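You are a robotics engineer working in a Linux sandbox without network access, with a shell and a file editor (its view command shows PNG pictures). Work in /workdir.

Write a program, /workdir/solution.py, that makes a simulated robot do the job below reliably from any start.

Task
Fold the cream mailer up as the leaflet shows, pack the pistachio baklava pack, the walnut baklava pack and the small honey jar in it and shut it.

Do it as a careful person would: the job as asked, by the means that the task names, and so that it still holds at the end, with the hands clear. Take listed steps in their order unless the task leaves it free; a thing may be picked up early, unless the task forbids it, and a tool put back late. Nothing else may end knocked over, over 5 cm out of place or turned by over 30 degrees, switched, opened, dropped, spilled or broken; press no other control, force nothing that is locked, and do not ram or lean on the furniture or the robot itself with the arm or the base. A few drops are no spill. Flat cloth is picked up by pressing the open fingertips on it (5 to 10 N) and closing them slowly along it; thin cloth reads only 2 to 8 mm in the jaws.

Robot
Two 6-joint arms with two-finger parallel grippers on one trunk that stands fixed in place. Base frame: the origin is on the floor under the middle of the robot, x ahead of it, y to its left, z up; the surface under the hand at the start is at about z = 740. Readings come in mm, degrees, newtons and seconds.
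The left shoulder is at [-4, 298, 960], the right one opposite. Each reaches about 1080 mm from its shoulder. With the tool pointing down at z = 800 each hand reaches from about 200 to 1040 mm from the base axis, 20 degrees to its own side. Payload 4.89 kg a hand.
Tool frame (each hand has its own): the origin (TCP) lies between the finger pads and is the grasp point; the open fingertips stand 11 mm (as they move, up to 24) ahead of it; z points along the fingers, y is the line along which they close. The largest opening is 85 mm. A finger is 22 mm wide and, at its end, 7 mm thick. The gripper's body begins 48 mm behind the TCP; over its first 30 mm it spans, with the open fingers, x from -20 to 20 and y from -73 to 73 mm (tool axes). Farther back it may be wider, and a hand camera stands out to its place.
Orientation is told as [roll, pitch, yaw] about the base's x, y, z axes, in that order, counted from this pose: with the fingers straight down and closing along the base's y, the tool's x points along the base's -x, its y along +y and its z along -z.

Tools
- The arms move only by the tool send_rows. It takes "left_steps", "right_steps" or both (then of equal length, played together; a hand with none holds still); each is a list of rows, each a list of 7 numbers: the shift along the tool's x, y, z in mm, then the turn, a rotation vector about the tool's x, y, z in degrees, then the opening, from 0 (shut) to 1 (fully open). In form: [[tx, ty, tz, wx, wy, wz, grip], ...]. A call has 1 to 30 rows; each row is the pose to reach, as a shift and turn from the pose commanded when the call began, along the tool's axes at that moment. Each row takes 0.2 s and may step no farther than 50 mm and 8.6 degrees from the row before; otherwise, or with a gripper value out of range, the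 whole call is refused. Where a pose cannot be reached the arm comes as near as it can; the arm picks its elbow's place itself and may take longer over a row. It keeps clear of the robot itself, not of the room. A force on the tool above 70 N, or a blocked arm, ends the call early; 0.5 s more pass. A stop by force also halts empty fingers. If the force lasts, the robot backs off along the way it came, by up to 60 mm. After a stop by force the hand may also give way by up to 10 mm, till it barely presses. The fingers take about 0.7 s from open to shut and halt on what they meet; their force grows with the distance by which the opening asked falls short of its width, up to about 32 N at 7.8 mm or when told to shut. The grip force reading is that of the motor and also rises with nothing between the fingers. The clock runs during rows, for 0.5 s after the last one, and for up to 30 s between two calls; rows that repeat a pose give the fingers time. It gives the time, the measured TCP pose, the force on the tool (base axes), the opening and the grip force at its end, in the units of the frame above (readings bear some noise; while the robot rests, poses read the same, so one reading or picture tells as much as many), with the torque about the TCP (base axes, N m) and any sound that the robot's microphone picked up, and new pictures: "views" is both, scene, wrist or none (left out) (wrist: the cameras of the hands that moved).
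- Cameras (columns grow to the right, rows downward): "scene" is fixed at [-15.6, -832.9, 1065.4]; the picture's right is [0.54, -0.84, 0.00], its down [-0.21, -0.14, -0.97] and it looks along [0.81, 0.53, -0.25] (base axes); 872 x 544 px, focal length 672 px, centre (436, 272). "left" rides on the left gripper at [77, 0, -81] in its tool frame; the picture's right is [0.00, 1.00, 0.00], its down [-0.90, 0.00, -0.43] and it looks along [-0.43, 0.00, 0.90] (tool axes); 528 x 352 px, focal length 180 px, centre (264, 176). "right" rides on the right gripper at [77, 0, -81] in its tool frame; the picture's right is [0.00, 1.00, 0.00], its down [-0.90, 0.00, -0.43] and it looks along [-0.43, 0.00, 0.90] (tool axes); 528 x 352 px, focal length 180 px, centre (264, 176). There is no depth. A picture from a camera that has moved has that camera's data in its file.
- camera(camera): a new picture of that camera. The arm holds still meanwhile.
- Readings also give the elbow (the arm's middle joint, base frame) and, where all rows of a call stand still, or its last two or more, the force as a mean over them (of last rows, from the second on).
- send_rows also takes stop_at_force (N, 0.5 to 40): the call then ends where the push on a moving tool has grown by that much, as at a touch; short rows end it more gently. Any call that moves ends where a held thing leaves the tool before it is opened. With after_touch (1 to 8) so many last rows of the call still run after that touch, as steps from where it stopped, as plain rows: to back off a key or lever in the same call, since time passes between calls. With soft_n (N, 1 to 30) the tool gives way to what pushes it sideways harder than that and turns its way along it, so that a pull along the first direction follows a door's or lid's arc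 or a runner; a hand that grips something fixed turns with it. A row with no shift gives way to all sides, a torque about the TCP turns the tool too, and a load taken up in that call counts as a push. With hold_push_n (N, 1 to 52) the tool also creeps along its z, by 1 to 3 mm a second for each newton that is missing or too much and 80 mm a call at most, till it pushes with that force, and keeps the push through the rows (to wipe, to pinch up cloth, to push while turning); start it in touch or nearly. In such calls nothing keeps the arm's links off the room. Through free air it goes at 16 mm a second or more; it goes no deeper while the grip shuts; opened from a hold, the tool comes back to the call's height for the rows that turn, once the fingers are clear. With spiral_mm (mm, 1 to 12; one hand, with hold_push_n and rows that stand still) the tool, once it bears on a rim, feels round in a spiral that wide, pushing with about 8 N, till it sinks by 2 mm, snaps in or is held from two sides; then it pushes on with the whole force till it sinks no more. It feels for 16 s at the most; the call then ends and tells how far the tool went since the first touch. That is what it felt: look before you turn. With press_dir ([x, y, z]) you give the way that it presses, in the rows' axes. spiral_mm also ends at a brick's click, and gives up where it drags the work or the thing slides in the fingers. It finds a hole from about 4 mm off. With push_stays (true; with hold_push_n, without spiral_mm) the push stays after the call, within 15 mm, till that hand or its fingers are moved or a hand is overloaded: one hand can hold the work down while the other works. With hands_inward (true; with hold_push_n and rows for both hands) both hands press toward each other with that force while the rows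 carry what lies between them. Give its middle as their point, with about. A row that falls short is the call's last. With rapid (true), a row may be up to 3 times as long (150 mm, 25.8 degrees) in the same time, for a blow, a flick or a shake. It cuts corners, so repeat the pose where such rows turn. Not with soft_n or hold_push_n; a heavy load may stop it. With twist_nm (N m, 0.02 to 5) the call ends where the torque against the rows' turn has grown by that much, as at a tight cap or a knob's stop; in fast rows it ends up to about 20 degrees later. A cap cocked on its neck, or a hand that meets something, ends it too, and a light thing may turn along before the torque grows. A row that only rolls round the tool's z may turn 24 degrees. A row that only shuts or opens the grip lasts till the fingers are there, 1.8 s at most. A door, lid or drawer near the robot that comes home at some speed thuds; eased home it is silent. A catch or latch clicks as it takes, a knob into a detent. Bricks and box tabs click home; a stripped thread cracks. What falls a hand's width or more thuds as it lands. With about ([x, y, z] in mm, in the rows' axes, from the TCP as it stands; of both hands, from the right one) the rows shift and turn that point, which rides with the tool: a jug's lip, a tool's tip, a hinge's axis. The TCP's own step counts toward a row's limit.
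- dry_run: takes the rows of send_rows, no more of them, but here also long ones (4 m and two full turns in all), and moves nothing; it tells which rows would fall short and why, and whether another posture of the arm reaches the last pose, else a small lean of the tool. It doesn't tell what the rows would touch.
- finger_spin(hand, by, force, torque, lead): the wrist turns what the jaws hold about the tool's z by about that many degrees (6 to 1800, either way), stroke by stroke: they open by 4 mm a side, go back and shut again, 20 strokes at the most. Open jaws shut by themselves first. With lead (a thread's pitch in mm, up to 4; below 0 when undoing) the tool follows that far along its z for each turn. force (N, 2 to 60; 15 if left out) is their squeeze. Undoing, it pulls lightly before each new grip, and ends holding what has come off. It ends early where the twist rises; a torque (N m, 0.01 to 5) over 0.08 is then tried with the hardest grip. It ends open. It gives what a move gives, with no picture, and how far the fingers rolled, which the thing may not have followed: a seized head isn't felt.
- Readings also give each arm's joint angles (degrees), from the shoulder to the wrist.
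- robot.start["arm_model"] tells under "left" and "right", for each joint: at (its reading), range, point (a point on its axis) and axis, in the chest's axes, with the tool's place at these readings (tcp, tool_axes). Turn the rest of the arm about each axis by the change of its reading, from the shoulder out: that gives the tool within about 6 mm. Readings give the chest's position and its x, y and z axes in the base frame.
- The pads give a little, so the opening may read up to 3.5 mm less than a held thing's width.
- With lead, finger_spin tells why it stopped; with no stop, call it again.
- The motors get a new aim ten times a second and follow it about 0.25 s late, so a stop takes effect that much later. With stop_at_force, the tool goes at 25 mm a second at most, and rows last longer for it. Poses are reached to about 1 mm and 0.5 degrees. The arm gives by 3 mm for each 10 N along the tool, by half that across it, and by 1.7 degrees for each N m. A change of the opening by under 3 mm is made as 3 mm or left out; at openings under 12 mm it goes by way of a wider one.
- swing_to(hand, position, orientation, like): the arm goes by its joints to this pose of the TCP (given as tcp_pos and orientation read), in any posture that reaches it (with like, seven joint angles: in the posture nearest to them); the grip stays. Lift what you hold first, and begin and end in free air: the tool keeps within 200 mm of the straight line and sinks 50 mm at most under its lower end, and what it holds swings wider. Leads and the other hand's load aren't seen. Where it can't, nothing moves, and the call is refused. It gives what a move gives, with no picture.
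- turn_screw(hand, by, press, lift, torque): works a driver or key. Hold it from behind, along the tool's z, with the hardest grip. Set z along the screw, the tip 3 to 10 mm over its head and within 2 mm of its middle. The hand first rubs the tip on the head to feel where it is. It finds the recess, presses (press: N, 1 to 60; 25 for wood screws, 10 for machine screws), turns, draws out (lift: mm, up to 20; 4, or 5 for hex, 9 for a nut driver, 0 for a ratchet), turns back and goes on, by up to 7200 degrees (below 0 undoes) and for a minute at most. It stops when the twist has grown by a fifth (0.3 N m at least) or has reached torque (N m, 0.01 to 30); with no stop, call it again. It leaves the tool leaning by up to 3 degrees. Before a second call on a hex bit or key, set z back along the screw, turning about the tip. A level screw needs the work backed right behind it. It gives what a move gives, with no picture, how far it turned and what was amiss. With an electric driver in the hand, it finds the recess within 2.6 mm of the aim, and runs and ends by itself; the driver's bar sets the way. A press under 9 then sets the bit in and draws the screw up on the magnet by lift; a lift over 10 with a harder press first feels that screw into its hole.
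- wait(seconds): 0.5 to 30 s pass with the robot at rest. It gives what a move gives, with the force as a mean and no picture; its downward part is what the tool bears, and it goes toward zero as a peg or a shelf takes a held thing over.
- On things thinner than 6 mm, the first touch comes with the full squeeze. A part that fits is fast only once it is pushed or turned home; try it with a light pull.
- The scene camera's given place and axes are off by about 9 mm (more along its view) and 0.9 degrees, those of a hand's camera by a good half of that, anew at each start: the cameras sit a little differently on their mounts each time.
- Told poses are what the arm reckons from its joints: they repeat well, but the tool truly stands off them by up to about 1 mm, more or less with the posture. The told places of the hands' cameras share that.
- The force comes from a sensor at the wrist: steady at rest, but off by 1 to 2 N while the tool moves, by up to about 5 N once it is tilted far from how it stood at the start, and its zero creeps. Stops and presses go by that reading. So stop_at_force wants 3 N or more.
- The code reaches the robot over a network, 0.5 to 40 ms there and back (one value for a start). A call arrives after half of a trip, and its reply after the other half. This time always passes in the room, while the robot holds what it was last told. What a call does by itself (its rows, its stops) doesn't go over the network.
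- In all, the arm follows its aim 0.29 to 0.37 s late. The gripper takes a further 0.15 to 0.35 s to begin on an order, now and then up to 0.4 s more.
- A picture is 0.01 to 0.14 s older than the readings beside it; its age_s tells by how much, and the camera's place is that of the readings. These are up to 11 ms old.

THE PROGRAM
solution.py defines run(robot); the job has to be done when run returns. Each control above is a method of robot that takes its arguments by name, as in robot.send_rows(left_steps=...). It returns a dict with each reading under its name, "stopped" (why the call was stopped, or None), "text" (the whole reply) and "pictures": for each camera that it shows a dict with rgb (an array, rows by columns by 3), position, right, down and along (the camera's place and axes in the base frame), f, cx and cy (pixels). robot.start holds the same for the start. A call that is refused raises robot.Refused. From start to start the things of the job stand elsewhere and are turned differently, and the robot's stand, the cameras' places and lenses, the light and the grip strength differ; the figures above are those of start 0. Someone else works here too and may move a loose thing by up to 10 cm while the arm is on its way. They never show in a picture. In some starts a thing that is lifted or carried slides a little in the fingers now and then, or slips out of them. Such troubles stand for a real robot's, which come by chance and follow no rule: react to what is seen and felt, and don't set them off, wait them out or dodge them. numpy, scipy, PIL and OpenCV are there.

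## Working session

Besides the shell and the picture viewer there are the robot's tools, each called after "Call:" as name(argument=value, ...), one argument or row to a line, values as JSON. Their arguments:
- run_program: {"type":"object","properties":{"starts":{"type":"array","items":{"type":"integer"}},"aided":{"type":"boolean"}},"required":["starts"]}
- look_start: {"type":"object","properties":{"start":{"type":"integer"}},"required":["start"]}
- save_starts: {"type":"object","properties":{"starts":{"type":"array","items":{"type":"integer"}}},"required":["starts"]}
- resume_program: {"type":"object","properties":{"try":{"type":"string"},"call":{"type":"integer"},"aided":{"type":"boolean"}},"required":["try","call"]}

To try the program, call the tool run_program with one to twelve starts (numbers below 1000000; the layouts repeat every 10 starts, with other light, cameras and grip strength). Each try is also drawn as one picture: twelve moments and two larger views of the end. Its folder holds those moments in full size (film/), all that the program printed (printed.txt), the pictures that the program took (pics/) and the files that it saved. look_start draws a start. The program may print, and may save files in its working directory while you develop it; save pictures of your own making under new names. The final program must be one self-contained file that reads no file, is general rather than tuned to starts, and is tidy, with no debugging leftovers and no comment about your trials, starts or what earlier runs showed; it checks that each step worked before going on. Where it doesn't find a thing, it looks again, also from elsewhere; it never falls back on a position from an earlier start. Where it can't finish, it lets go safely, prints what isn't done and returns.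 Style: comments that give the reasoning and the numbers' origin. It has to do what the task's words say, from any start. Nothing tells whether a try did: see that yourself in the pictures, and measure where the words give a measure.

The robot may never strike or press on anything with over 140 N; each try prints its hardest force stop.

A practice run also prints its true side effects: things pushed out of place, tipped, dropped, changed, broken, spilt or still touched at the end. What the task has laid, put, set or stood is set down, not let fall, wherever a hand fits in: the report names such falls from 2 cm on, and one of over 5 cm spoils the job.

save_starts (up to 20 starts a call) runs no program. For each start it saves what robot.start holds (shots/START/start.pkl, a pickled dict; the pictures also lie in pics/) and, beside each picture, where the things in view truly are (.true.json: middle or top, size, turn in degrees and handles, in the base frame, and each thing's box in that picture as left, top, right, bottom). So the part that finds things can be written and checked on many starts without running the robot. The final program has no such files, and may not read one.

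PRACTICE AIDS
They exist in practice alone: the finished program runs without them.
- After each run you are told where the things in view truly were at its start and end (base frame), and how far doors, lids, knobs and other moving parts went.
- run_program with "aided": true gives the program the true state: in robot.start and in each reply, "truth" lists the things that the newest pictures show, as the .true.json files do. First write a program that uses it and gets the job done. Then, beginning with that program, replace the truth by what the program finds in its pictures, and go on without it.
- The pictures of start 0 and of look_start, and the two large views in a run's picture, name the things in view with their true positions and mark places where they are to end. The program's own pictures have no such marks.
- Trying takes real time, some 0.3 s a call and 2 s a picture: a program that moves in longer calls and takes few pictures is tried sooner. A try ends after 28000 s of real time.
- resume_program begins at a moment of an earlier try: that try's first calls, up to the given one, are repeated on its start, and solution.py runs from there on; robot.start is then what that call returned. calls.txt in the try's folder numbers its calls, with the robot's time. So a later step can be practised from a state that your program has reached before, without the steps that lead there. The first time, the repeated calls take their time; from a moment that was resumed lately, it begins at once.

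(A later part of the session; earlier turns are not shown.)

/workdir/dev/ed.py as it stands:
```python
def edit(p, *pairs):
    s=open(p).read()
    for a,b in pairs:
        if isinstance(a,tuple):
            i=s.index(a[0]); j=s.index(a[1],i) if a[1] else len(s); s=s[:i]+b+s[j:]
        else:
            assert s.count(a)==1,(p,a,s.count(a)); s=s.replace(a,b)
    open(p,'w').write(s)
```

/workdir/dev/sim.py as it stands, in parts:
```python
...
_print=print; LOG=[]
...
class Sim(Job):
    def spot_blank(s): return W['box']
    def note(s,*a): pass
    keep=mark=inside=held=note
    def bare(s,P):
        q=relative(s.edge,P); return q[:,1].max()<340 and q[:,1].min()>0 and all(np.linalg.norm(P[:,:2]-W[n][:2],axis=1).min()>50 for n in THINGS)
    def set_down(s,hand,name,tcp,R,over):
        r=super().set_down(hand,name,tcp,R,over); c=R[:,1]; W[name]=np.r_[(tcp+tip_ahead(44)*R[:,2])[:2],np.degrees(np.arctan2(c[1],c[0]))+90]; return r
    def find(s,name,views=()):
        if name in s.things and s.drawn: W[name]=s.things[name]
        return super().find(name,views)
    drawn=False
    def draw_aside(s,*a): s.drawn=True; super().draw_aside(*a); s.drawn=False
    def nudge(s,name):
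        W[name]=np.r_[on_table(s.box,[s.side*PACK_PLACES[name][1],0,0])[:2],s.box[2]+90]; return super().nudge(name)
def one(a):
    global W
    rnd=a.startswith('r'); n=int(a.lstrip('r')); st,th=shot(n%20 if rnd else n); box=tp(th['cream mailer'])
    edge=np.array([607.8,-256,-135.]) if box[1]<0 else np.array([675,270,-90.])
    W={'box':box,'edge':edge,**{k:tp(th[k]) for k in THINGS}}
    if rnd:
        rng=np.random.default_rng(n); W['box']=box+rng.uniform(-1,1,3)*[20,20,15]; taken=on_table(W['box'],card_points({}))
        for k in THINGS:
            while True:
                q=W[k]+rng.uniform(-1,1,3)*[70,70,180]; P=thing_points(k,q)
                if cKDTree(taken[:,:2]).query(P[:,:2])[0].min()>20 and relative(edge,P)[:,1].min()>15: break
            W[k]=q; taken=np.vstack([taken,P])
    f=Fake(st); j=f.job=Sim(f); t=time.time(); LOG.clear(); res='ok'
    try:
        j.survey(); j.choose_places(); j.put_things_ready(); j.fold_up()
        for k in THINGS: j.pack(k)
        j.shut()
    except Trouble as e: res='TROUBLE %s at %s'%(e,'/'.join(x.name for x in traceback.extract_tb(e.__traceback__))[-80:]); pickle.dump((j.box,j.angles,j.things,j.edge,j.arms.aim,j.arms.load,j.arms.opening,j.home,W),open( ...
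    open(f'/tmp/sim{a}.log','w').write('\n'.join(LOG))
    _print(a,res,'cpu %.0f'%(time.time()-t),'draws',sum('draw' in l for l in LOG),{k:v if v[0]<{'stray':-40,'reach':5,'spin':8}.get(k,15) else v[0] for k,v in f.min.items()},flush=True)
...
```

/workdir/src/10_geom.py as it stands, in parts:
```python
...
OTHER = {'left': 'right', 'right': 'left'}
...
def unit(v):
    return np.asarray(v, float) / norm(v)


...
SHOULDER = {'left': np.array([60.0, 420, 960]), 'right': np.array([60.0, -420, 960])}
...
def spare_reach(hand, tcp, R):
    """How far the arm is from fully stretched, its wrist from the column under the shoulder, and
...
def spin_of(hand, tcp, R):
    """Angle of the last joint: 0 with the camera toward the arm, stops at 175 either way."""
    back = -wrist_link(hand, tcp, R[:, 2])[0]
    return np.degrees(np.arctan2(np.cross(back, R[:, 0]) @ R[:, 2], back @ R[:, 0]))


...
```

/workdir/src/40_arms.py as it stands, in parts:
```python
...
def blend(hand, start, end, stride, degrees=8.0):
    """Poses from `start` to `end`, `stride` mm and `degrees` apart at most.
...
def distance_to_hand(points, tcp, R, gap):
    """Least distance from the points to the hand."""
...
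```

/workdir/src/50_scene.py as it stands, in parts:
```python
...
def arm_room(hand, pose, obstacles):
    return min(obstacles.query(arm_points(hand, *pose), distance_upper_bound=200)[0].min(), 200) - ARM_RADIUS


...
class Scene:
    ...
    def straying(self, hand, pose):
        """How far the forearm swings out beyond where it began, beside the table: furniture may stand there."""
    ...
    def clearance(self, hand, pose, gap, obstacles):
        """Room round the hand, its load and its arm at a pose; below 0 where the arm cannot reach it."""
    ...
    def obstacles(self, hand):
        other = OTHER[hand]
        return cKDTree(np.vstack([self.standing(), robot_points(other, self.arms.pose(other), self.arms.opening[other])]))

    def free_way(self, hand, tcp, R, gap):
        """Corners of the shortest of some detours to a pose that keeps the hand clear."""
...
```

```bash
cd /workdir && python3 - <<'E'
exec(open('dev/ed.py').read())
edit('dev/sim.py',("[607.8,-256,-135.]","[589.5,-274.6,-135.]"),("[675,270,-90.]","[662,329,-90.]"),
("    drawn=False\n",'''    def free_way(s,hand,tcp,R,gap):
        try: return super().free_way(hand,tcp,R,gap)
        except Trouble:
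            ob=s.obstacles(hand); start=s.arms.aim[hand]; end=(tcp,R)
            def ea(p,up,back): return p[0]+up*Z+back*unit((SHOULDER[hand]-p[0])*[1,1,0]),p[1]
            _print('  from',start[0],start[1][:,2],'to',tcp,R[:,2],'spins',round(spin_of(hand,*start)),round(spin_of(hand,*end)),'other',s.arms.aim[OTHER[hand]][0],'box',s.box)
            for up,back in ((0,0),(50,0),(110,30),(190,70),(150,200),(280,130)):
                c=[ea(start,up,back),ea(end,up,back),end] if up else [end]; P=[p for a,b in zip([start]+c,c) for p in blend(hand,a,b,18)]
                M=np.array([[arm_room(hand,p,ob),distance_to_hand(ob.data,*p,gap),4*spare_reach(hand,*p),-s.straying(hand,p),s.clearance(hand,p,gap,ob)] for p in P])
                _print('   ',up,back,'arm/hand/reach/stray/all',M.min(0),(M.argmin(0)/len(P)),'ends',M[0,3],M[-1,3])
            raise
    drawn=False
'''))
E
export OMP_NUM_THREADS=1; (timeout 560 python3 dev/sim.py 1 3 4  > /tmp/a.txt 2>&1 &  timeout 560 python3 dev/sim.py 39 49 19 8 > /tmp/b.txt 2>&1; wait); cat /tmp/a.txt /tmp/b.txt | cut -c1-250
```

```text
  from [ 397.3 -702.9  844.7] [ 0.3 -0.2 -0.9] to [ 689.5 -506.9  786.3] [ 0.1 -0.1 -1. ] spins -21 9 other [ 351.   90. 1030.] box [ 747. -359. -119.]
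    0 0 arm/hand/reach/stray/all [ 140.    32.   327.8 -134.4   32. ] [0.  0.5 0.  0.1 0.5] ends -0.0 -0.0
    50 0 arm/hand/reach/stray/all [ 140.    32.5  322.4 -134.4   32.5] [0.  1.  0.  0.2 1. ] ends -0.0 -0.0
    110 30 arm/hand/reach/stray/all [ 140.    32.5  303.9 -106.7   32.5] [0.  1.  0.  0.3 1. ] ends -0.0 -0.0
    190 70 arm/hand/reach/stray/all [140.   32.5 297.9 -77.5  32.5] [0.  1.  0.  0.4 1. ] ends -0.0 -0.0
    150 200 arm/hand/reach/stray/all [ 140.    32.5   99.5 -360.3   32.5] [0.  1.  0.2 0.3 1. ] ends -0.0 -0.0
    280 130 arm/hand/reach/stray/all [140.   32.5 289.6 -44.9  32.5] [0.  1.  0.  0.5 1. ] ends -0.0 -0.0
1 TROUBLE the right hand finds no free way at xpr>/raise_back_wall/bring_to_edge/slide_blank/approach/travel/free_way/free_way cpu 5 draws 0 {'reach': 33, 'spin': 110, 'stray': (-91, 'put_things_ready/set_down/set_down'), 'arm-arm': 143, 'arm-hand': 
  from [ 579.1 -384.8  939.7] [ 0.5  0.1 -0.8] to [ 529.4 -667.3  875. ] [ 0.  0. -1.] spins -31 -15 other [ 345.5   85.2 1030. ] box [ 698.7 -328.9 -105. ]
    0 0 arm/hand/reach/stray/all [140.   80.  553.9 -53.6  80. ] [0.  0.  0.  0.9 0. ] ends -0.0 -0.0
    50 0 arm/hand/reach/stray/all [140.   80.  569.3 -57.7  80. ] [0.  0.  0.  0.9 0. ] ends -0.0 -0.0
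    110 30 arm/hand/reach/stray/all [140.   80.  551.5 -60.3  80. ] [0.  0.  0.  0.8 0. ] ends -0.0 -0.0
    190 70 arm/hand/reach/stray/all [140.   80.  546.  -68.9  80. ] [0.  0.  0.  0.7 0. ] ends -0.0 -0.0
    150 200 arm/hand/reach/stray/all [140.   80.  387.7 -81.8  80. ] [0.  0.  0.2 0.7 0. ] ends -0.0 -0.0
    280 130 arm/hand/reach/stray/all [140.   80.  540.3 -76.2  80. ] [0.  0.  0.  0.6 0. ] ends -0.0 -0.0
3 TROUBLE the right hand finds no free way at one/pack/insist/<genexpr>/put_in/pick_up/lift/travel/free_way/free_way cpu 10 draws 1 {'reach': 16, 'spin': 86, 'stray': (-94, 'fold_up/roll_side/right_wall/travel'), 'arm-arm': 75, 'arm-hand': 66}
4 TROUBLE there is no place to put the walnut baklava pack ready at one/put_things_ready/ready_place cpu 3 draws 0 {'reach': 31, 'spin': 110, 'stray': -1, 'arm-arm': 121, 'arm-hand': 80}
39 ok cpu 13 draws 0 {'reach': 33, 'spin': 68, 'stray': (-276, 'fold_up/roll_side/right_wall/travel'), 'arm-arm': 42, 'arm-hand': 52}
49 ok cpu 12 draws 0 {'reach': 33, 'spin': 68, 'stray': (-318, 'fold_up/roll_side/right_wall/travel'), 'arm-arm': 42, 'arm-hand': 52}
19 ok cpu 14 draws 0 {'reach': 33, 'spin': 68, 'stray': (-275, 'fold_up/roll_side/right_wall/travel'), 'arm-arm': 42, 'arm-hand': 52}
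  from [ 669.2 -338.7  969.4] [ 0.1 -0.  -1. ] to [ 475.3 -748.5  875. ] [ 0.  0. -1.] spins 8 -15 other [ 347.2   86.7 1030. ] box [ 702.3 -325.3 -105. ]
    0 0 arm/hand/reach/stray/all [ 140.    80.  1016.6 -148.1   80. ] [0.  0.  0.7 0.9 0. ] ends -0.0 -0.0
    50 0 arm/hand/reach/stray/all [ 140.    80.  1049.  -154.8   80. ] [0.  0.  0.1 0.9 0. ] ends -0.0 -0.0
    110 30 arm/hand/reach/stray/all [ 140.    80.  1013.5 -157.4   80. ] [0.  0.  0.2 0.9 0. ] ends -0.0 -0.0
    190 70 arm/hand/reach/stray/all [ 140.    80.   918.4 -162.8   80. ] [0.  0.  0.2 0.7 0. ] ends -0.0 -0.0
    150 200 arm/hand/reach/stray/all [ 140.    80.   767.9 -177.5   80. ] [0.  0.  0.7 0.8 0. ] ends -0.0 -0.0
    280 130 arm/hand/reach/stray/all [ 140.    80.   788.7 -176.8   80. ] [0.  0.  0.3 0.7 0. ] ends -0.0 -0.0
8 TROUBLE the right hand finds no free way at one/pack/insist/<genexpr>/put_in/pick_up/lift/travel/free_way/free_way cpu 13 draws 0 {'reach': 24, 'spin': 86, 'stray': (-170, 'put_things_ready/set_down/set_down/travel'), 'arm-arm': 74, 'arm-hand': 66}
```

Call:
save_starts(
  starts=[29,21,24,20,23,28,26],
)

```text
shots/29: start.pkl, pics/000_scene.true.json, pics/000_right.true.json, pics/000_left.true.json
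shots/21: start.pkl, pics/000_scene.true.json, pics/000_right.true.json, pics/000_left.true.json
shots/24: start.pkl, pics/000_scene.true.json, pics/000_right.true.json, pics/000_left.true.json
shots/20: start.pkl, pics/000_scene.true.json, pics/000_right.true.json, pics/000_left.true.json
shots/23: start.pkl, pics/000_scene.true.json, pics/000_right.true.json, pics/000_left.true.json
shots/28: start.pkl, pics/000_scene.true.json, pics/000_right.true.json, pics/000_left.true.json
shots/26: start.pkl, pics/000_scene.true.json, pics/000_right.true.json, pics/000_left.true.json
```

```bash
cd /workdir && wc -l src/*.py && cat dev/steps.sh
```

```text
  191 src/10_geom.py
   75 src/20_card.py
   24 src/25_push.py
  211 src/30_vision.py
  112 src/35_items.py
  138 src/37_folded.py
  150 src/40_arms.py
  195 src/45_moves.py
  264 src/50_scene.py
  157 src/55_carry.py
  496 src/60_job.py
 2013 total
START="survey choose_places put_things_ready"
FOLD="fold_up"
PACK="j.pack(PISTACHIO) j.pack(WALNUT) j.pack(JAR)"
ALL="$START $FOLD $PACK shut"
```

```bash
cd /workdir && cat src/10_geom.py src/40_arms.py
```

```text
import re
from collections import namedtuple
from itertools import product

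import cv2
import numpy as np
from scipy.optimize import least_squares
from scipy.spatial import cKDTree
from scipy.spatial.transform import Rotation

# ---------------------------------------------------------------- geometry (mm, degrees)

X, Y, Z = np.eye(3)
TABLE = 740.0
HANDS = ('left', 'right')
OTHER = {'left': 'right', 'right': 'left'}
HAND_OF = {-1: 'left', 1: 'right'}      # each hand works on its own side of the box
TOOL_DOWN = np.diag([-1.0, 1.0, -1.0])  # tool axes at orientation [0, 0, 0]


class Trouble(Exception):
    """A step cannot be finished."""


def first(items):
    return items[0]


def last(items):
    return items[-1]


def norm(v):
    return float(np.linalg.norm(v))


def apart(a, b):
    """Shift and turn from one pose (x, y, yaw) on the table to another."""
    return np.r_[b[:2] - a[:2], wrap(b[2] - a[2])]


def unit(v):
    return np.asarray(v, float) / norm(v)


def wrap(angle, period=360):
    return (angle + period / 2) % period - period / 2


def turn(axis, angle):
    return cv2.Rodrigues(unit(axis) * np.radians(angle))[0]


def turn_vector(R):
    return Rotation.from_matrix(R).as_rotvec(degrees=True)


def axes_from(along, camera):
    """Tool axes with the fingers pointing `along` and the camera's side toward `camera`."""
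    z = unit(along)
    x = unit(np.asarray(camera, float) - z * (z @ camera))
    return np.column_stack([x, np.cross(z, x), z])


def leaning(direction, angle):
    """Finger direction that is `angle` off straight down, toward a level direction."""
    a = np.radians(angle)
    return unit([direction[0], direction[1], 0]) * np.sin(a) - Z * np.cos(a)


def on_table(pose, points):
    """Base-frame place of points given relative to a pose (x, y, yaw) on the table."""
    return np.asarray(points, float) @ turn(Z, pose[2]).T + [pose[0], pose[1], TABLE]


def relative(pose, points):
    return (np.asarray(points, float) - [pose[0], pose[1], TABLE]) @ turn(Z, pose[2])


def along_outline(corners, spacing):
    """Points along a closed counter-clockwise outline, and their outward normals."""
    points, normals = [], []
    for a, b in zip(corners, np.roll(corners, -1, axis=0)):
        n = max(1, round(norm(b - a) / spacing))
        d = unit(b - a)
        points += [a + (b - a) * (i + 0.5) / n for i in range(n)]
        normals += [(d[1], -d[0])] * n
    return np.array(points), np.array(normals)


def depth_in(corners, points):
    """How far plane points lie inside a convex counter-clockwise outline (below 0: outside)."""
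    sides = np.roll(corners, -1, axis=0) - corners
    inward = sides[:, ::-1] * [-1, 1] / np.linalg.norm(sides, axis=1, keepdims=True)
    return (points[..., :2] @ inward.T - (corners * inward).sum(1)).min(-1)


# ---------------------------------------------------------------- the arms
# Lengths from the arm model: upper arm 425, forearm 392, then offsets of 134 and 100,
# and 242 from the last wrist joint to the TCP.

SHOULDER = {'left': np.array([60.0, 420, 960]), 'right': np.array([60.0, -420, 960])}
WRIST_SIDE = {'left': -134.0, 'right': 134.0}
FULL_STRETCH = 425.0 + 392.0
ARM_RADIUS = 60.0       # with the joints' caps


def wrist_link(hand, tcp, along):
    """Direction of the 100 mm wrist link, and the forearm's end as seen from the shoulder."""
    wrist = tcp - 242 * along - SHOULDER[hand]
    side = WRIST_SIDE[hand]
    swing = np.arctan2(wrist[1], wrist[0]) - np.arcsin(side / max(140, norm(wrist[:2])))
    across = np.array([-np.sin(swing), np.cos(swing), 0])
    link = unit(np.cross(along, across))
    return link, wrist - side * across - 100 * link


def stretch(hand, tcp, R):
    return norm(wrist_link(hand, tcp, R[:, 2])[1])


def spare_reach(hand, tcp, R):
    """How far the arm is from fully stretched, its wrist from the column under the shoulder, and
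    (fourfold) the hand from the forearm.

    dry_run shows the wrist to meet that column within 175 mm, a little sooner lower down, and the
    hand to meet the forearm within 64 mm of its middle line, which takes a sharply bent wrist.
    """
    link, end = wrist_link(hand, tcp, R[:, 2])
    spare = min(FULL_STRETCH - 3 - norm(end), norm([*end[:2], max(end[2], 0)]) - 175 + 0.1 * min(end[2], 0))
    if (SHOULDER[hand] + end - tcp) @ R[:, 2] > -170:
        spare = min(spare, 4 * (distance_to_hand(arm_points(hand, tcp, R)[9:13], tcp, R, 85) - 60))
    return spare


def arm_points(hand, tcp, R):
    """Points on the middle line of the wrist's links and the forearm, with the elbow up."""
    link, end = wrist_link(hand, tcp, R[:, 2])
    span = min(norm(end), FULL_STRETCH)
    toward = (425 ** 2 - 392 ** 2 + span ** 2) / (2 * span)
    up = unit(Z - unit(end) * unit(end)[2])
    elbow = unit(end) * toward + up * np.sqrt(max(425 ** 2 - toward ** 2, 0))
    wrist = tcp - 242 * R[:, 2]
    joints = [wrist - 15 * R[:, 2], wrist - 100 * link, SHOULDER[hand] + end, SHOULDER[hand] + elbow]
    return np.vstack([np.linspace(a, b, n) for a, b, n in zip(joints, joints[1:], (4, 5, 12))])


def spin_of(hand, tcp, R):
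    """Angle of the last joint: 0 with the camera toward the arm, stops at 175 either way."""
    back = -wrist_link(hand, tcp, R[:, 2])[0]
    return np.degrees(np.arctan2(np.cross(back, R[:, 0]) @ R[:, 2], back @ R[:, 0]))


def with_spin(hand, tcp, along, spin):
    return axes_from(along, turn(along, spin) @ -wrist_link(hand, tcp, along)[0])


def tip_ahead(gap):
    """Fingertips ahead of the TCP: 11 when open, 24 when shut, on links 57.5 long."""
    return np.sqrt(57.5 ** 2 - (gap / 2 - 5.5) ** 2) - 33.1


CAMERA_MOUNT = np.array([77.0, 0, -81])
BOX_CORNERS = np.array([(x, y, z) for x in (-1, 1) for y in (-1, 1) for z in (-1, 1)], float)


def gripper_parts(gap):
    """The hand as boxes (middle, axes, half sizes) in the tool frame, from its silhouette."""
    def block(x0, x1, half_y, z0, z1):
        return (np.array([x0 + x1, 0, z0 + z1]) / 2, np.eye(3),
                np.array([(x1 - x0) / 2, half_y, (z1 - z0) / 2]))

    def bar(a, b, half_x, half_y):
        a, b = np.r_[0, a], np.r_[0, b]
        return (a + b) / 2, axes_from(b - a, X), np.array([half_x, half_y, norm(b - a) / 2])

    parts = []
    y, tip = gap / 2, tip_ahead(gap)
    knuckle_y, knuckle_z = 57 + 5.5 * np.sqrt(gap / 85), -65 - 24.5 * gap / 85
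    for s in (1, -1):
        parts += [bar((s * (y + 4), tip), (s * (y + 4), tip - 38), 11, 4),              # pad
                  bar((s * (y + 10), tip - 6), (s * (y + 10), tip - 45), 9, 3.5),        # its back
                  bar((s * (y + 3), tip - 43), (s * (y + 30), tip - 53), 13, 6.5),       # links
                  bar((s * (y + 25.5), tip - 51), (s * (knuckle_y + 2), knuckle_z - 4), 13, 6),
                  bar((s * (y + 7.5), tip - 41), (s * 13, -80), 18.5, 6),
                  bar((s * (knuckle_y + 4), knuckle_z), (s * 30, -84), 13, 8)]
    tilted = turn(Y, -25)
    return parts + [block(-14, 14, 25, -65, -48), block(-15, 15, 42, -100, -62),        # palm
                    block(-36, 36, 36, -250, -100), block(-53, -29, 15, -121, -79),     # wrist, plug
                    (np.array([52.0, 0, -112]), tilted, np.array([22.0, 8, 6])),        # camera's arm
                    (np.array([80.0, 0, -96]), tilted, np.array([14.0, 15, 14]))]       # camera


# ---------------------------------------------------------------- moving

def blend(hand, start, end, stride, degrees=8.0):
    """Poses from `start` to `end`, `stride` mm and `degrees` apart at most.

    The finger direction and the last joint are blended, so that joint never meets its stop.
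    """
    (p0, R0), (p1, R1) = start, end
    spins = spin_of(hand, p0, R0), spin_of(hand, p1, R1)
    change = turn_vector(R0.T @ R1)
    count = int(max(1, np.ceil(norm(p1 - p0) / stride), np.ceil(norm(change) / degrees)))
    while True:
        poses = []
        for u in np.arange(1, count + 1) / count:
            p = p0 + (p1 - p0) * u
            if norm(change) < 20 and abs(spins[1] - spins[0]) < 90:
                poses.append((p, R0 @ cv2.Rodrigues(np.radians(change) * u)[0]))
            else:
                along = unit(R0[:, 2] + (R1[:, 2] - R0[:, 2]) * u)
                poses.append((p, with_spin(hand, p, along, spins[0] + (spins[1] - spins[0]) * u)))
        turns = [norm(turn_vector(a[1].T @ b[1])) for a, b in zip([start] + poses, poses)]
        if max(turns) <= 8.3 or count > 200:        # a row may turn 8.6 degrees
            return poses
        count += 1 + count // 8


def distance_to_hand(points, tcp, R, gap):
    """Least distance from the points to the hand."""
    local = (points - tcp) @ R
    local = local[np.linalg.norm(local - [0, 0, -100], axis=1) < 230]
    least = 80.0
    for middle, axes, half in gripper_parts(gap) if len(local) else ():
        beyond = np.maximum(abs((local - middle) @ axes) - half, 0)
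        least = min(least, np.sqrt((beyond ** 2).sum(1).min()))
    return least


def hand_points(tcp, R, gap):
    """Points on the hand: the corners of its parts and the thirds of their long edges."""
    spots = np.vstack([BOX_CORNERS, BOX_CORNERS * [1, 1, 1 / 3]])
    return tcp + np.vstack([m + (spots * half) @ axes.T for m, axes, half in gripper_parts(gap)]) @ R.T


class Arms:
    """The robot's controls in terms of base-frame poses (TCP, axes) and openings in mm."""

    def __init__(self, robot):
        self.robot = robot
        self.readings = dict(robot.start)
        self.aim = {hand: self.pose(hand) for hand in HANDS}
        self.opening = {hand: min(self.gap(hand), 85.0) for hand in HANDS}
        self.load = {hand: None for hand in HANDS}      # points of what it carries, in tool axes
        self.fix = {camera: np.zeros(6) for camera in (*HANDS, 'scene')}
        self.clicks = 0         # heard so far
        self.jolts = 0          # calls so far that ended at the robot's own force limit

    def take(self, reply):
        self.readings.update({k: v for k, v in reply.items() if v is not None})
        self.clicks += str(reply.get('heard')).count('click')
        self.jolts += bool(re.search('its limit|blocked', str(reply.get('stopped'))))
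        return reply

    def pose(self, hand):
        tilt = Rotation.from_euler('xyz', self.readings[hand + '_orientation'], degrees=True)
        return np.array(self.readings[hand + '_tcp_pos'], float), tilt.as_matrix() @ TOOL_DOWN

    def gap(self, hand):
        return float(self.readings[hand + '_finger_gap'])

    def force(self, hand):
        return np.array(self.readings[hand + '_ft_force'], float)

    def grips(self, hand):
        """Whether something keeps the fingers from closing as far as they were told."""
        return self.gap(hand) > self.opening[hand] + 2

    def has_lost(self, hand):
        return self.load[hand] is not None and not self.grips(hand)

    def view(self, camera, picture=None):
        if picture is None:
            picture = self.take(self.robot.camera(camera=camera))['pictures'][camera]
        hands = {hand: (*self.pose(hand), self.gap(hand)) for hand in HANDS}
        return View(camera, picture, hands, self.fix[camera])

    def steps(self, hand, way, stride):
        """Rows (TCP, axes, opening) through poses (TCP, axes[, opening]), `stride` mm apart."""
        steps, here, opening = [], self.aim[hand], self.opening[hand]
        for tcp, R, *asked in way:
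            part = blend(hand, here, (tcp, R), stride)
            openings = np.linspace(opening, asked[0] if asked else opening, len(part) + 1)[1:]
            steps += [(*pose, g) for pose, g in zip(part, openings)]
            here, opening = (tcp, R), openings[-1]
        return steps

    def play(self, steps, **options):
        """Send equally many rows for one hand or both, in as few calls as there may be."""
        done, total = 0, len(next(iter(steps.values())))
        while done < total:
            # A turn vector is only clear below 180 degrees, so a long turn takes two calls.
            end = next((i for i in range(done, total) if i - done == 30 or any(
                norm(turn_vector(self.aim[hand][1].T @ steps[hand][i][1])) > 160 for hand in steps)), total)
            for hand in steps:
                p0, R0 = self.aim[hand]
                options[hand + '_steps'] = [
                    np.r_[R0.T @ (p - p0), turn_vector(R0.T @ R), np.clip(g / 85, 0, 1)].tolist()
                    for p, R, g in steps[hand][done:end]]
            reply = self.take(self.robot.send_rows(**options))
            stopped = reply['stopped']
            if stopped:
                row = re.search(r'stopped in row (\d+)', reply['text'])
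                end = min(end, done + int(row.group(1))) if row else end
            for hand in steps:
                *aim, self.opening[hand] = steps[hand][end - 1]
                self.aim[hand] = self.pose(hand) if stopped or 'hold_push_n' in options else tuple(aim)
            done = total if stopped else end
            if 'left the tool' in str(stopped) and not any(map(self.has_lost, steps)):
                # Card that slides out from between the fingers passes for a lost load: go on from there.
                steps = {hand: self.steps(hand, rows[end - 1:end], 12) + rows[end:] for hand, rows in steps.items()}
                done, total = 0, min(map(len, steps.values()))
        return reply

    def move(self, hand, way, stride=20.0, rest=0, **options):
        """Go through poses, then stay for `rest` rows."""
        steps = self.steps(hand, way, stride)
        last = steps[-1] if steps else (*self.aim[hand], self.opening[hand])
        return self.play({hand: steps + [last] * rest}, **options)

    def fly(self, hand, way, stride=45.0, rest=1):
        """Move through free air, where the pose reached is the best reckoning of the aim."""
        reply = self.move(hand, way, stride, rest)
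        self.aim[hand] = self.pose(hand)
        return reply

    def wait(self, seconds):
        self.take(self.robot.wait(seconds=seconds))

    def grip(self, hand, opening):
        return self.move(hand, [(*self.aim[hand], opening)])

    def shift(self, hand, by, stride=20.0):
        tcp, R = self.aim[hand]
        return self.fly(hand, [(tcp + by, R)], stride)

    def press(self, hand, newtons, rows=7):
        """From just above the work, press down and keep pressing while the other hand moves."""
        down = (self.aim[hand][1].T @ -Z).tolist()
        return self.move(hand, [], rest=rows, hold_push_n=newtons, press_dir=down, push_stays=True)
```

```bash
cd /workdir && cat src/45_moves.py
```

```text
# ---------------------------------------------------------------- the folds, as hand poses
# All are given for the right hand in the box frame and mirrored for the left. The finger and
# camera directions come from a search for the widest clearance between the hand's boxes and
# the card, within both arms' reach.
#
# A crease springs back by 0.455 of its bend plus 4 degrees (measured by bending and letting
# go), so a wall has to be bent to about 150 degrees to stay upright.

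EDGE_Y = -32.0      # the table's edge under the blank: the front wall and a strip hang over it


def on_panel(angles, name, x, y):
    """A point of a panel's outer face (as placed in the flat blank), and the way into the card."""
    R, t = placed(angles)[name]
    return R @ [x, y, 0] + t, R[:, 2]


def pushing(keys, name, angle, angles=None):
    """Hand pose that holds a panel at `angle`; keys: (angle, x, y, fingers, camera)."""
    (x, y), R = between(keys, angle)
    return fingertip_on(*on_panel({**(angles or {}), name: angle}, name, x, y), R), R


def pressing(x, y, R, gap=0.0, height=0.0):
    """Hand pose with the fingertips on the lying card at (x, y), or `height` above it."""
    return fingertip_on(np.array([x, y, CARD + height]), -Z, R, gap), R


def from_front(lean):
    return axes_from(leaning(Y, lean), -Y)


# The hand slips under the wing like a spatula and works in toward the back wall itself.
BACK_KEYS = [(42, 77, 128, -0.86, -0.25, -0.45, -0.25, -0.52, 0.82),
             (60, 77, 113, -0.87, -0.29, -0.40, -0.03, -0.73, 0.68),
             (90, 76, 106, -0.81, -0.29, -0.51, 0.05, -0.90, 0.43),
             (120, 55, 106, -0.69, -0.33, -0.65, 0.32, -0.94, 0.14),
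             (150, 40, 106, -0.60, -0.31, -0.74, 0.54, -0.83, -0.10)]
FRONT_HAND = from_front(47)
FRONT_KEYS = [(angle, -14, y, *FRONT_HAND[:, 2], *FRONT_HAND[:, 0]) for angle, y in ((30, -107), (90, -101))]
FRONT_HOLD = pressing(46, 16, axes_from((-0.48, 0.16, -0.86), (0.22, -0.93, -0.29)))
FLOOR_HOLD = pressing(24, 9, axes_from((-0.38, 0.17, -0.91), (0.75, -0.51, -0.41)))
WALL_KEYS = {'back': BACK_KEYS, 'front': [(a, 55, -103, -0.2, 0.25, -0.95, 0, -1, 0) for a in (0, 1)]}

# The fingertips circle an ear's crease: (angle, radius, height, fingers, camera). They stay low,
# as a push high up tips the wall until the ear digs into the floor. The ear leads by 17 degrees.
EAR_KEYS = {'back ear': [(-50, 76, 26, -0.50, 0.53, -0.68, 0.3, -0.6, -0.7),
                         (-25, 58, 21, -0.55, 0.48, -0.68, 0.3, -0.7, -0.7),
                         (30, 49, 18, -0.48, 0.37, -0.79, 0.3, -0.8, -0.6),
                         (90, 42, 14, -0.30, 0.28, -0.91, 0.5, -0.8, -0.4),
                         (148, 42, 15, -0.35, 0.33, -0.88, 0.4, -0.8, -0.4)],
            'front ear': [(-62, 46, 22, -0.12, 0.15, -0.98, 0, -1, 0),
                          (0, 42, 16, -0.15, 0.15, -0.98, 0, -1, 0),
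                          (90, 42, 14, -0.28, 0.08, -0.96, 0, -1, 0),
                          (148, 42, 14, -0.36, -0.06, -0.93, 0, -1, 0)]}


def round_ear(name, angle):
    (radius, height), R = between(EAR_KEYS[name], angle)
    tips = ([EAR_X, WALL_Y, height] + turn(Z, -angle) @ X * radius) * [1, 1 if name == 'back ear' else -1, 1]
    return tips - tip_ahead(0) * R[:, 2], R


def see_saw(edge_y, tilt):
    """Open fingers astride the table's edge: one tips the blank up, the other lays it down again.

    The overbent lid later meets this hand and is bent back a little, which makes room.
    """
    tcp, R = pressing(0, -2, turn(Z, 30) @ from_front(58), 85, 0.5)
    return edge_y * Y + turn(X, tilt) @ tcp, turn(X, tilt) @ R


def jaws(inner_x, gap, y, z, lean, yaw=0):
    """Pose and opening with the tip of the inner pad, the one toward the box, at (inner_x, y, z)."""
    R = turn(Z, yaw) @ from_front(lean)
    return np.array([inner_x, y, z]) + turn(Z, yaw) @ X * gap / 2 - tip_ahead(gap) * R[:, 2], R, gap


# One finger lifts the side from under its overhang and bends the top fold over; the other then
# comes down outside the wall and keeps it upright while the jaws shut on both layers.
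SIDE_LIFT = [jaws(*row) for row in (
    (152, 85, -49, -32, 50, -22), (152, 85, -49, -8, 50, -22), (151, 85, -49, 6, 50, -22),
    (144, 85, -49, 21, 50, -22), (133, 85, -48, 32, 50, -18), (120, 85, -46, 40, 50, -10), (108, 85, -45, 45, 48))]
SIDE_OVER = [jaws(*row) for row in (
    (108, 85, -41, 75, 43), (106, 85, -35, 110, 36), (91, 85, -32, 114, 33), (77, 85, -28, 111, 30),
    (59, 85, -20, 95, 26), (48, 78, -10, 76, 22), (45, 66, -2, 62, 20))]
SIDE_DOWN = [jaws(*row) for row in (
    (45, 54, 4, 52, 20), (47, 49, 8, 42, 20), (52, 44, 8, 30, 20), (60, 36, 8, 20, 20), (67, 29, 8, 13, 20))]
SIDE_PINCH = [jaws(80, 14, 8, 13, 20), jaws(89, 0, 8, 13, 20)]
STRIP_PRESS = pressing(86, 0, from_front(20), 0, 64)

WALL_GRIP = jaws(77, 26, -8, 44, 20)


# ---------------------------------------------------------------- packing and shutting, as hand poses

UPRIGHT = {'back': 90, 'front': 90, 'lid': -10,
           **{(name, s): 90 for name in ('front ear', 'back ear', 'outer', 'top', 'inner') for s in (1, -1)}}
WIDTH = {PISTACHIO: 44, WALNUT: 44, JAR: 42}
# The knuckles fit between the side walls only near the middle. So each pack is set down there
# and pushed aside, which leaves the jar a place and the wings 6 mm: (x set down, x pushed to).
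PACK_PLACES = {PISTACHIO: (-18, -52), WALNUT: (18, -7)}
JAR_X = 44


def holding(name, pose, tilt, level=0.0):
    """Base-frame hand pose round a thing; the fingers close along the pose's x and lean toward its y.

    The grip is high on the thing, so that the fingers' links stay above the box's walls.
    """
    R = turn(Z, pose[2]) @ from_front(tilt)
    tips = on_table(pose, [0, 7 * np.sin(np.radians(tilt)), level + (19 if name == JAR else 13)])
    return tips - tip_ahead(WIDTH[name]) * R[:, 2], R


def nudging(x):
    """Fingers a little apart, flat against the side of a pack whose middle is at x."""
    R = axes_from(leaning(Y, 8), X)
    return np.array([x + 22 + 11, -1, 15]) - tip_ahead(14) * R[:, 2], R, 14


def backstop(point, push, along, camera):
    """Shut fingertips against a wall, to keep the light box from sliding when pushed."""
    R = axes_from(along, camera)
    return fingertip_on(np.array(point), push, R), R


BACK_STOP = backstop([0, WALL_Y + CARD / 2, 45], -Y, (-0.4, -0.22, -0.89), (0.75, 0.65, 0))


def on_wing(wing, lid):
    """Jaws on a wing's upper corner, leaning 15 degrees away from the lid so as to clear the tuck."""
    F, t = placed({'back': 90, 'lid': lid, ('wing', 1): wing})['wing', 1]
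    R = F @ axes_from(turn(Z, -15) @ -Y, X)
    return F @ [WING_X + 26, LID_Y + 73, CARD / 2] + t - tip_ahead(0) * R[:, 2], R


# (wing, lid): the wings' roots pass between the side walls once the lid is at 22 degrees.
WING_PATH = [(25, 14), (70, 12), (96, 14), (95, 30), (93, 52)]


def astride_wing(wing, lid):
    """Jaws round the wing where it stands, but already turned as they will grip it: that saves reach."""
    (tcp, R), turned = on_wing(wing, lid), on_wing(*WING_PATH[0])[1]
    return tcp + tip_ahead(0) * (R[:, 2] - turned[:, 2]), turned


def from_aside(lean):
    """As from the front, but also pointing inward, which suits the far arm's reach."""
    return turn(X, lean) @ turn(Y, 18) @ from_front(0)


def rear_edge_at(point, lean):
    R = from_aside(lean)
    return point - R @ [-11, 0, tip_ahead(0)], R


def on_tuck(lid, tuck, lean, out):
    """The fingertips' rear edge on a spot of the tuck, `out` mm from its crease."""
    return rear_edge_at(on_panel({'back': 90, 'lid': lid, 'tuck': tuck}, 'tuck', 0, TUCK_Y + out)[0], lean)


# A push on the stiff tuck's face only shuts the lid, so the tuck is first bent over the front wall.
TUCK_OVER_WALL = [on_tuck(87, tuck, 10, 42) for tuck in (*range(-24, 69, 6), 50, 35, 20, 0, -25)]
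# (lid, tuck): the tuck's edge clears the front wall while the lid is short of 59 degrees.
TUCK_PATH = [(42, 36), (43, 64), (53, 92), (55, 119), (71, 114)]


def tuck_toggle(angles):
    """The fingers' side pushes the tuck's edge toward the lid's hinge, and comes back.

    As in a toggle, that raises the lid and bends the tuck to 119 degrees. The fingertips' places
    are (y, z); they start 16 mm or more below that edge and pass over the front wall.
    """
    low = on_panel({'back': 90, 'lid': 69, **angles}, 'tuck', 0, 282)[0][2] - 16
    places = [(y, min(z, low)) for y, z in ((-112, 78), (-99, 78), (-87, 62))]
    places += [(-76, 58), (-64, 68), (-34, 69), (-60, 82), (-80, 96), (-95, 100)]
    return [rear_edge_at(np.array([0, y, z]), 3) for y, z in places]


def on_lid(lid, out=95, lean=22, x=20):
    R = from_aside(lean)
    return fingertip_on(*on_panel({'back': 90, 'lid': lid}, 'lid', x, LID_Y + out), R), R


LID_HOLD = on_lid(88, 45, -8, 25)


def finely(path, step):
    """A table of angles with rows put in, so that none changes by more than `step` at a time."""
    path = np.array(path, float)
    return np.vstack([path[:1]] + [np.linspace(a, b, int(np.ceil(abs(b - a).max() / step)) + 1)[1:]
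                                   for a, b in zip(path, path[1:])])
```

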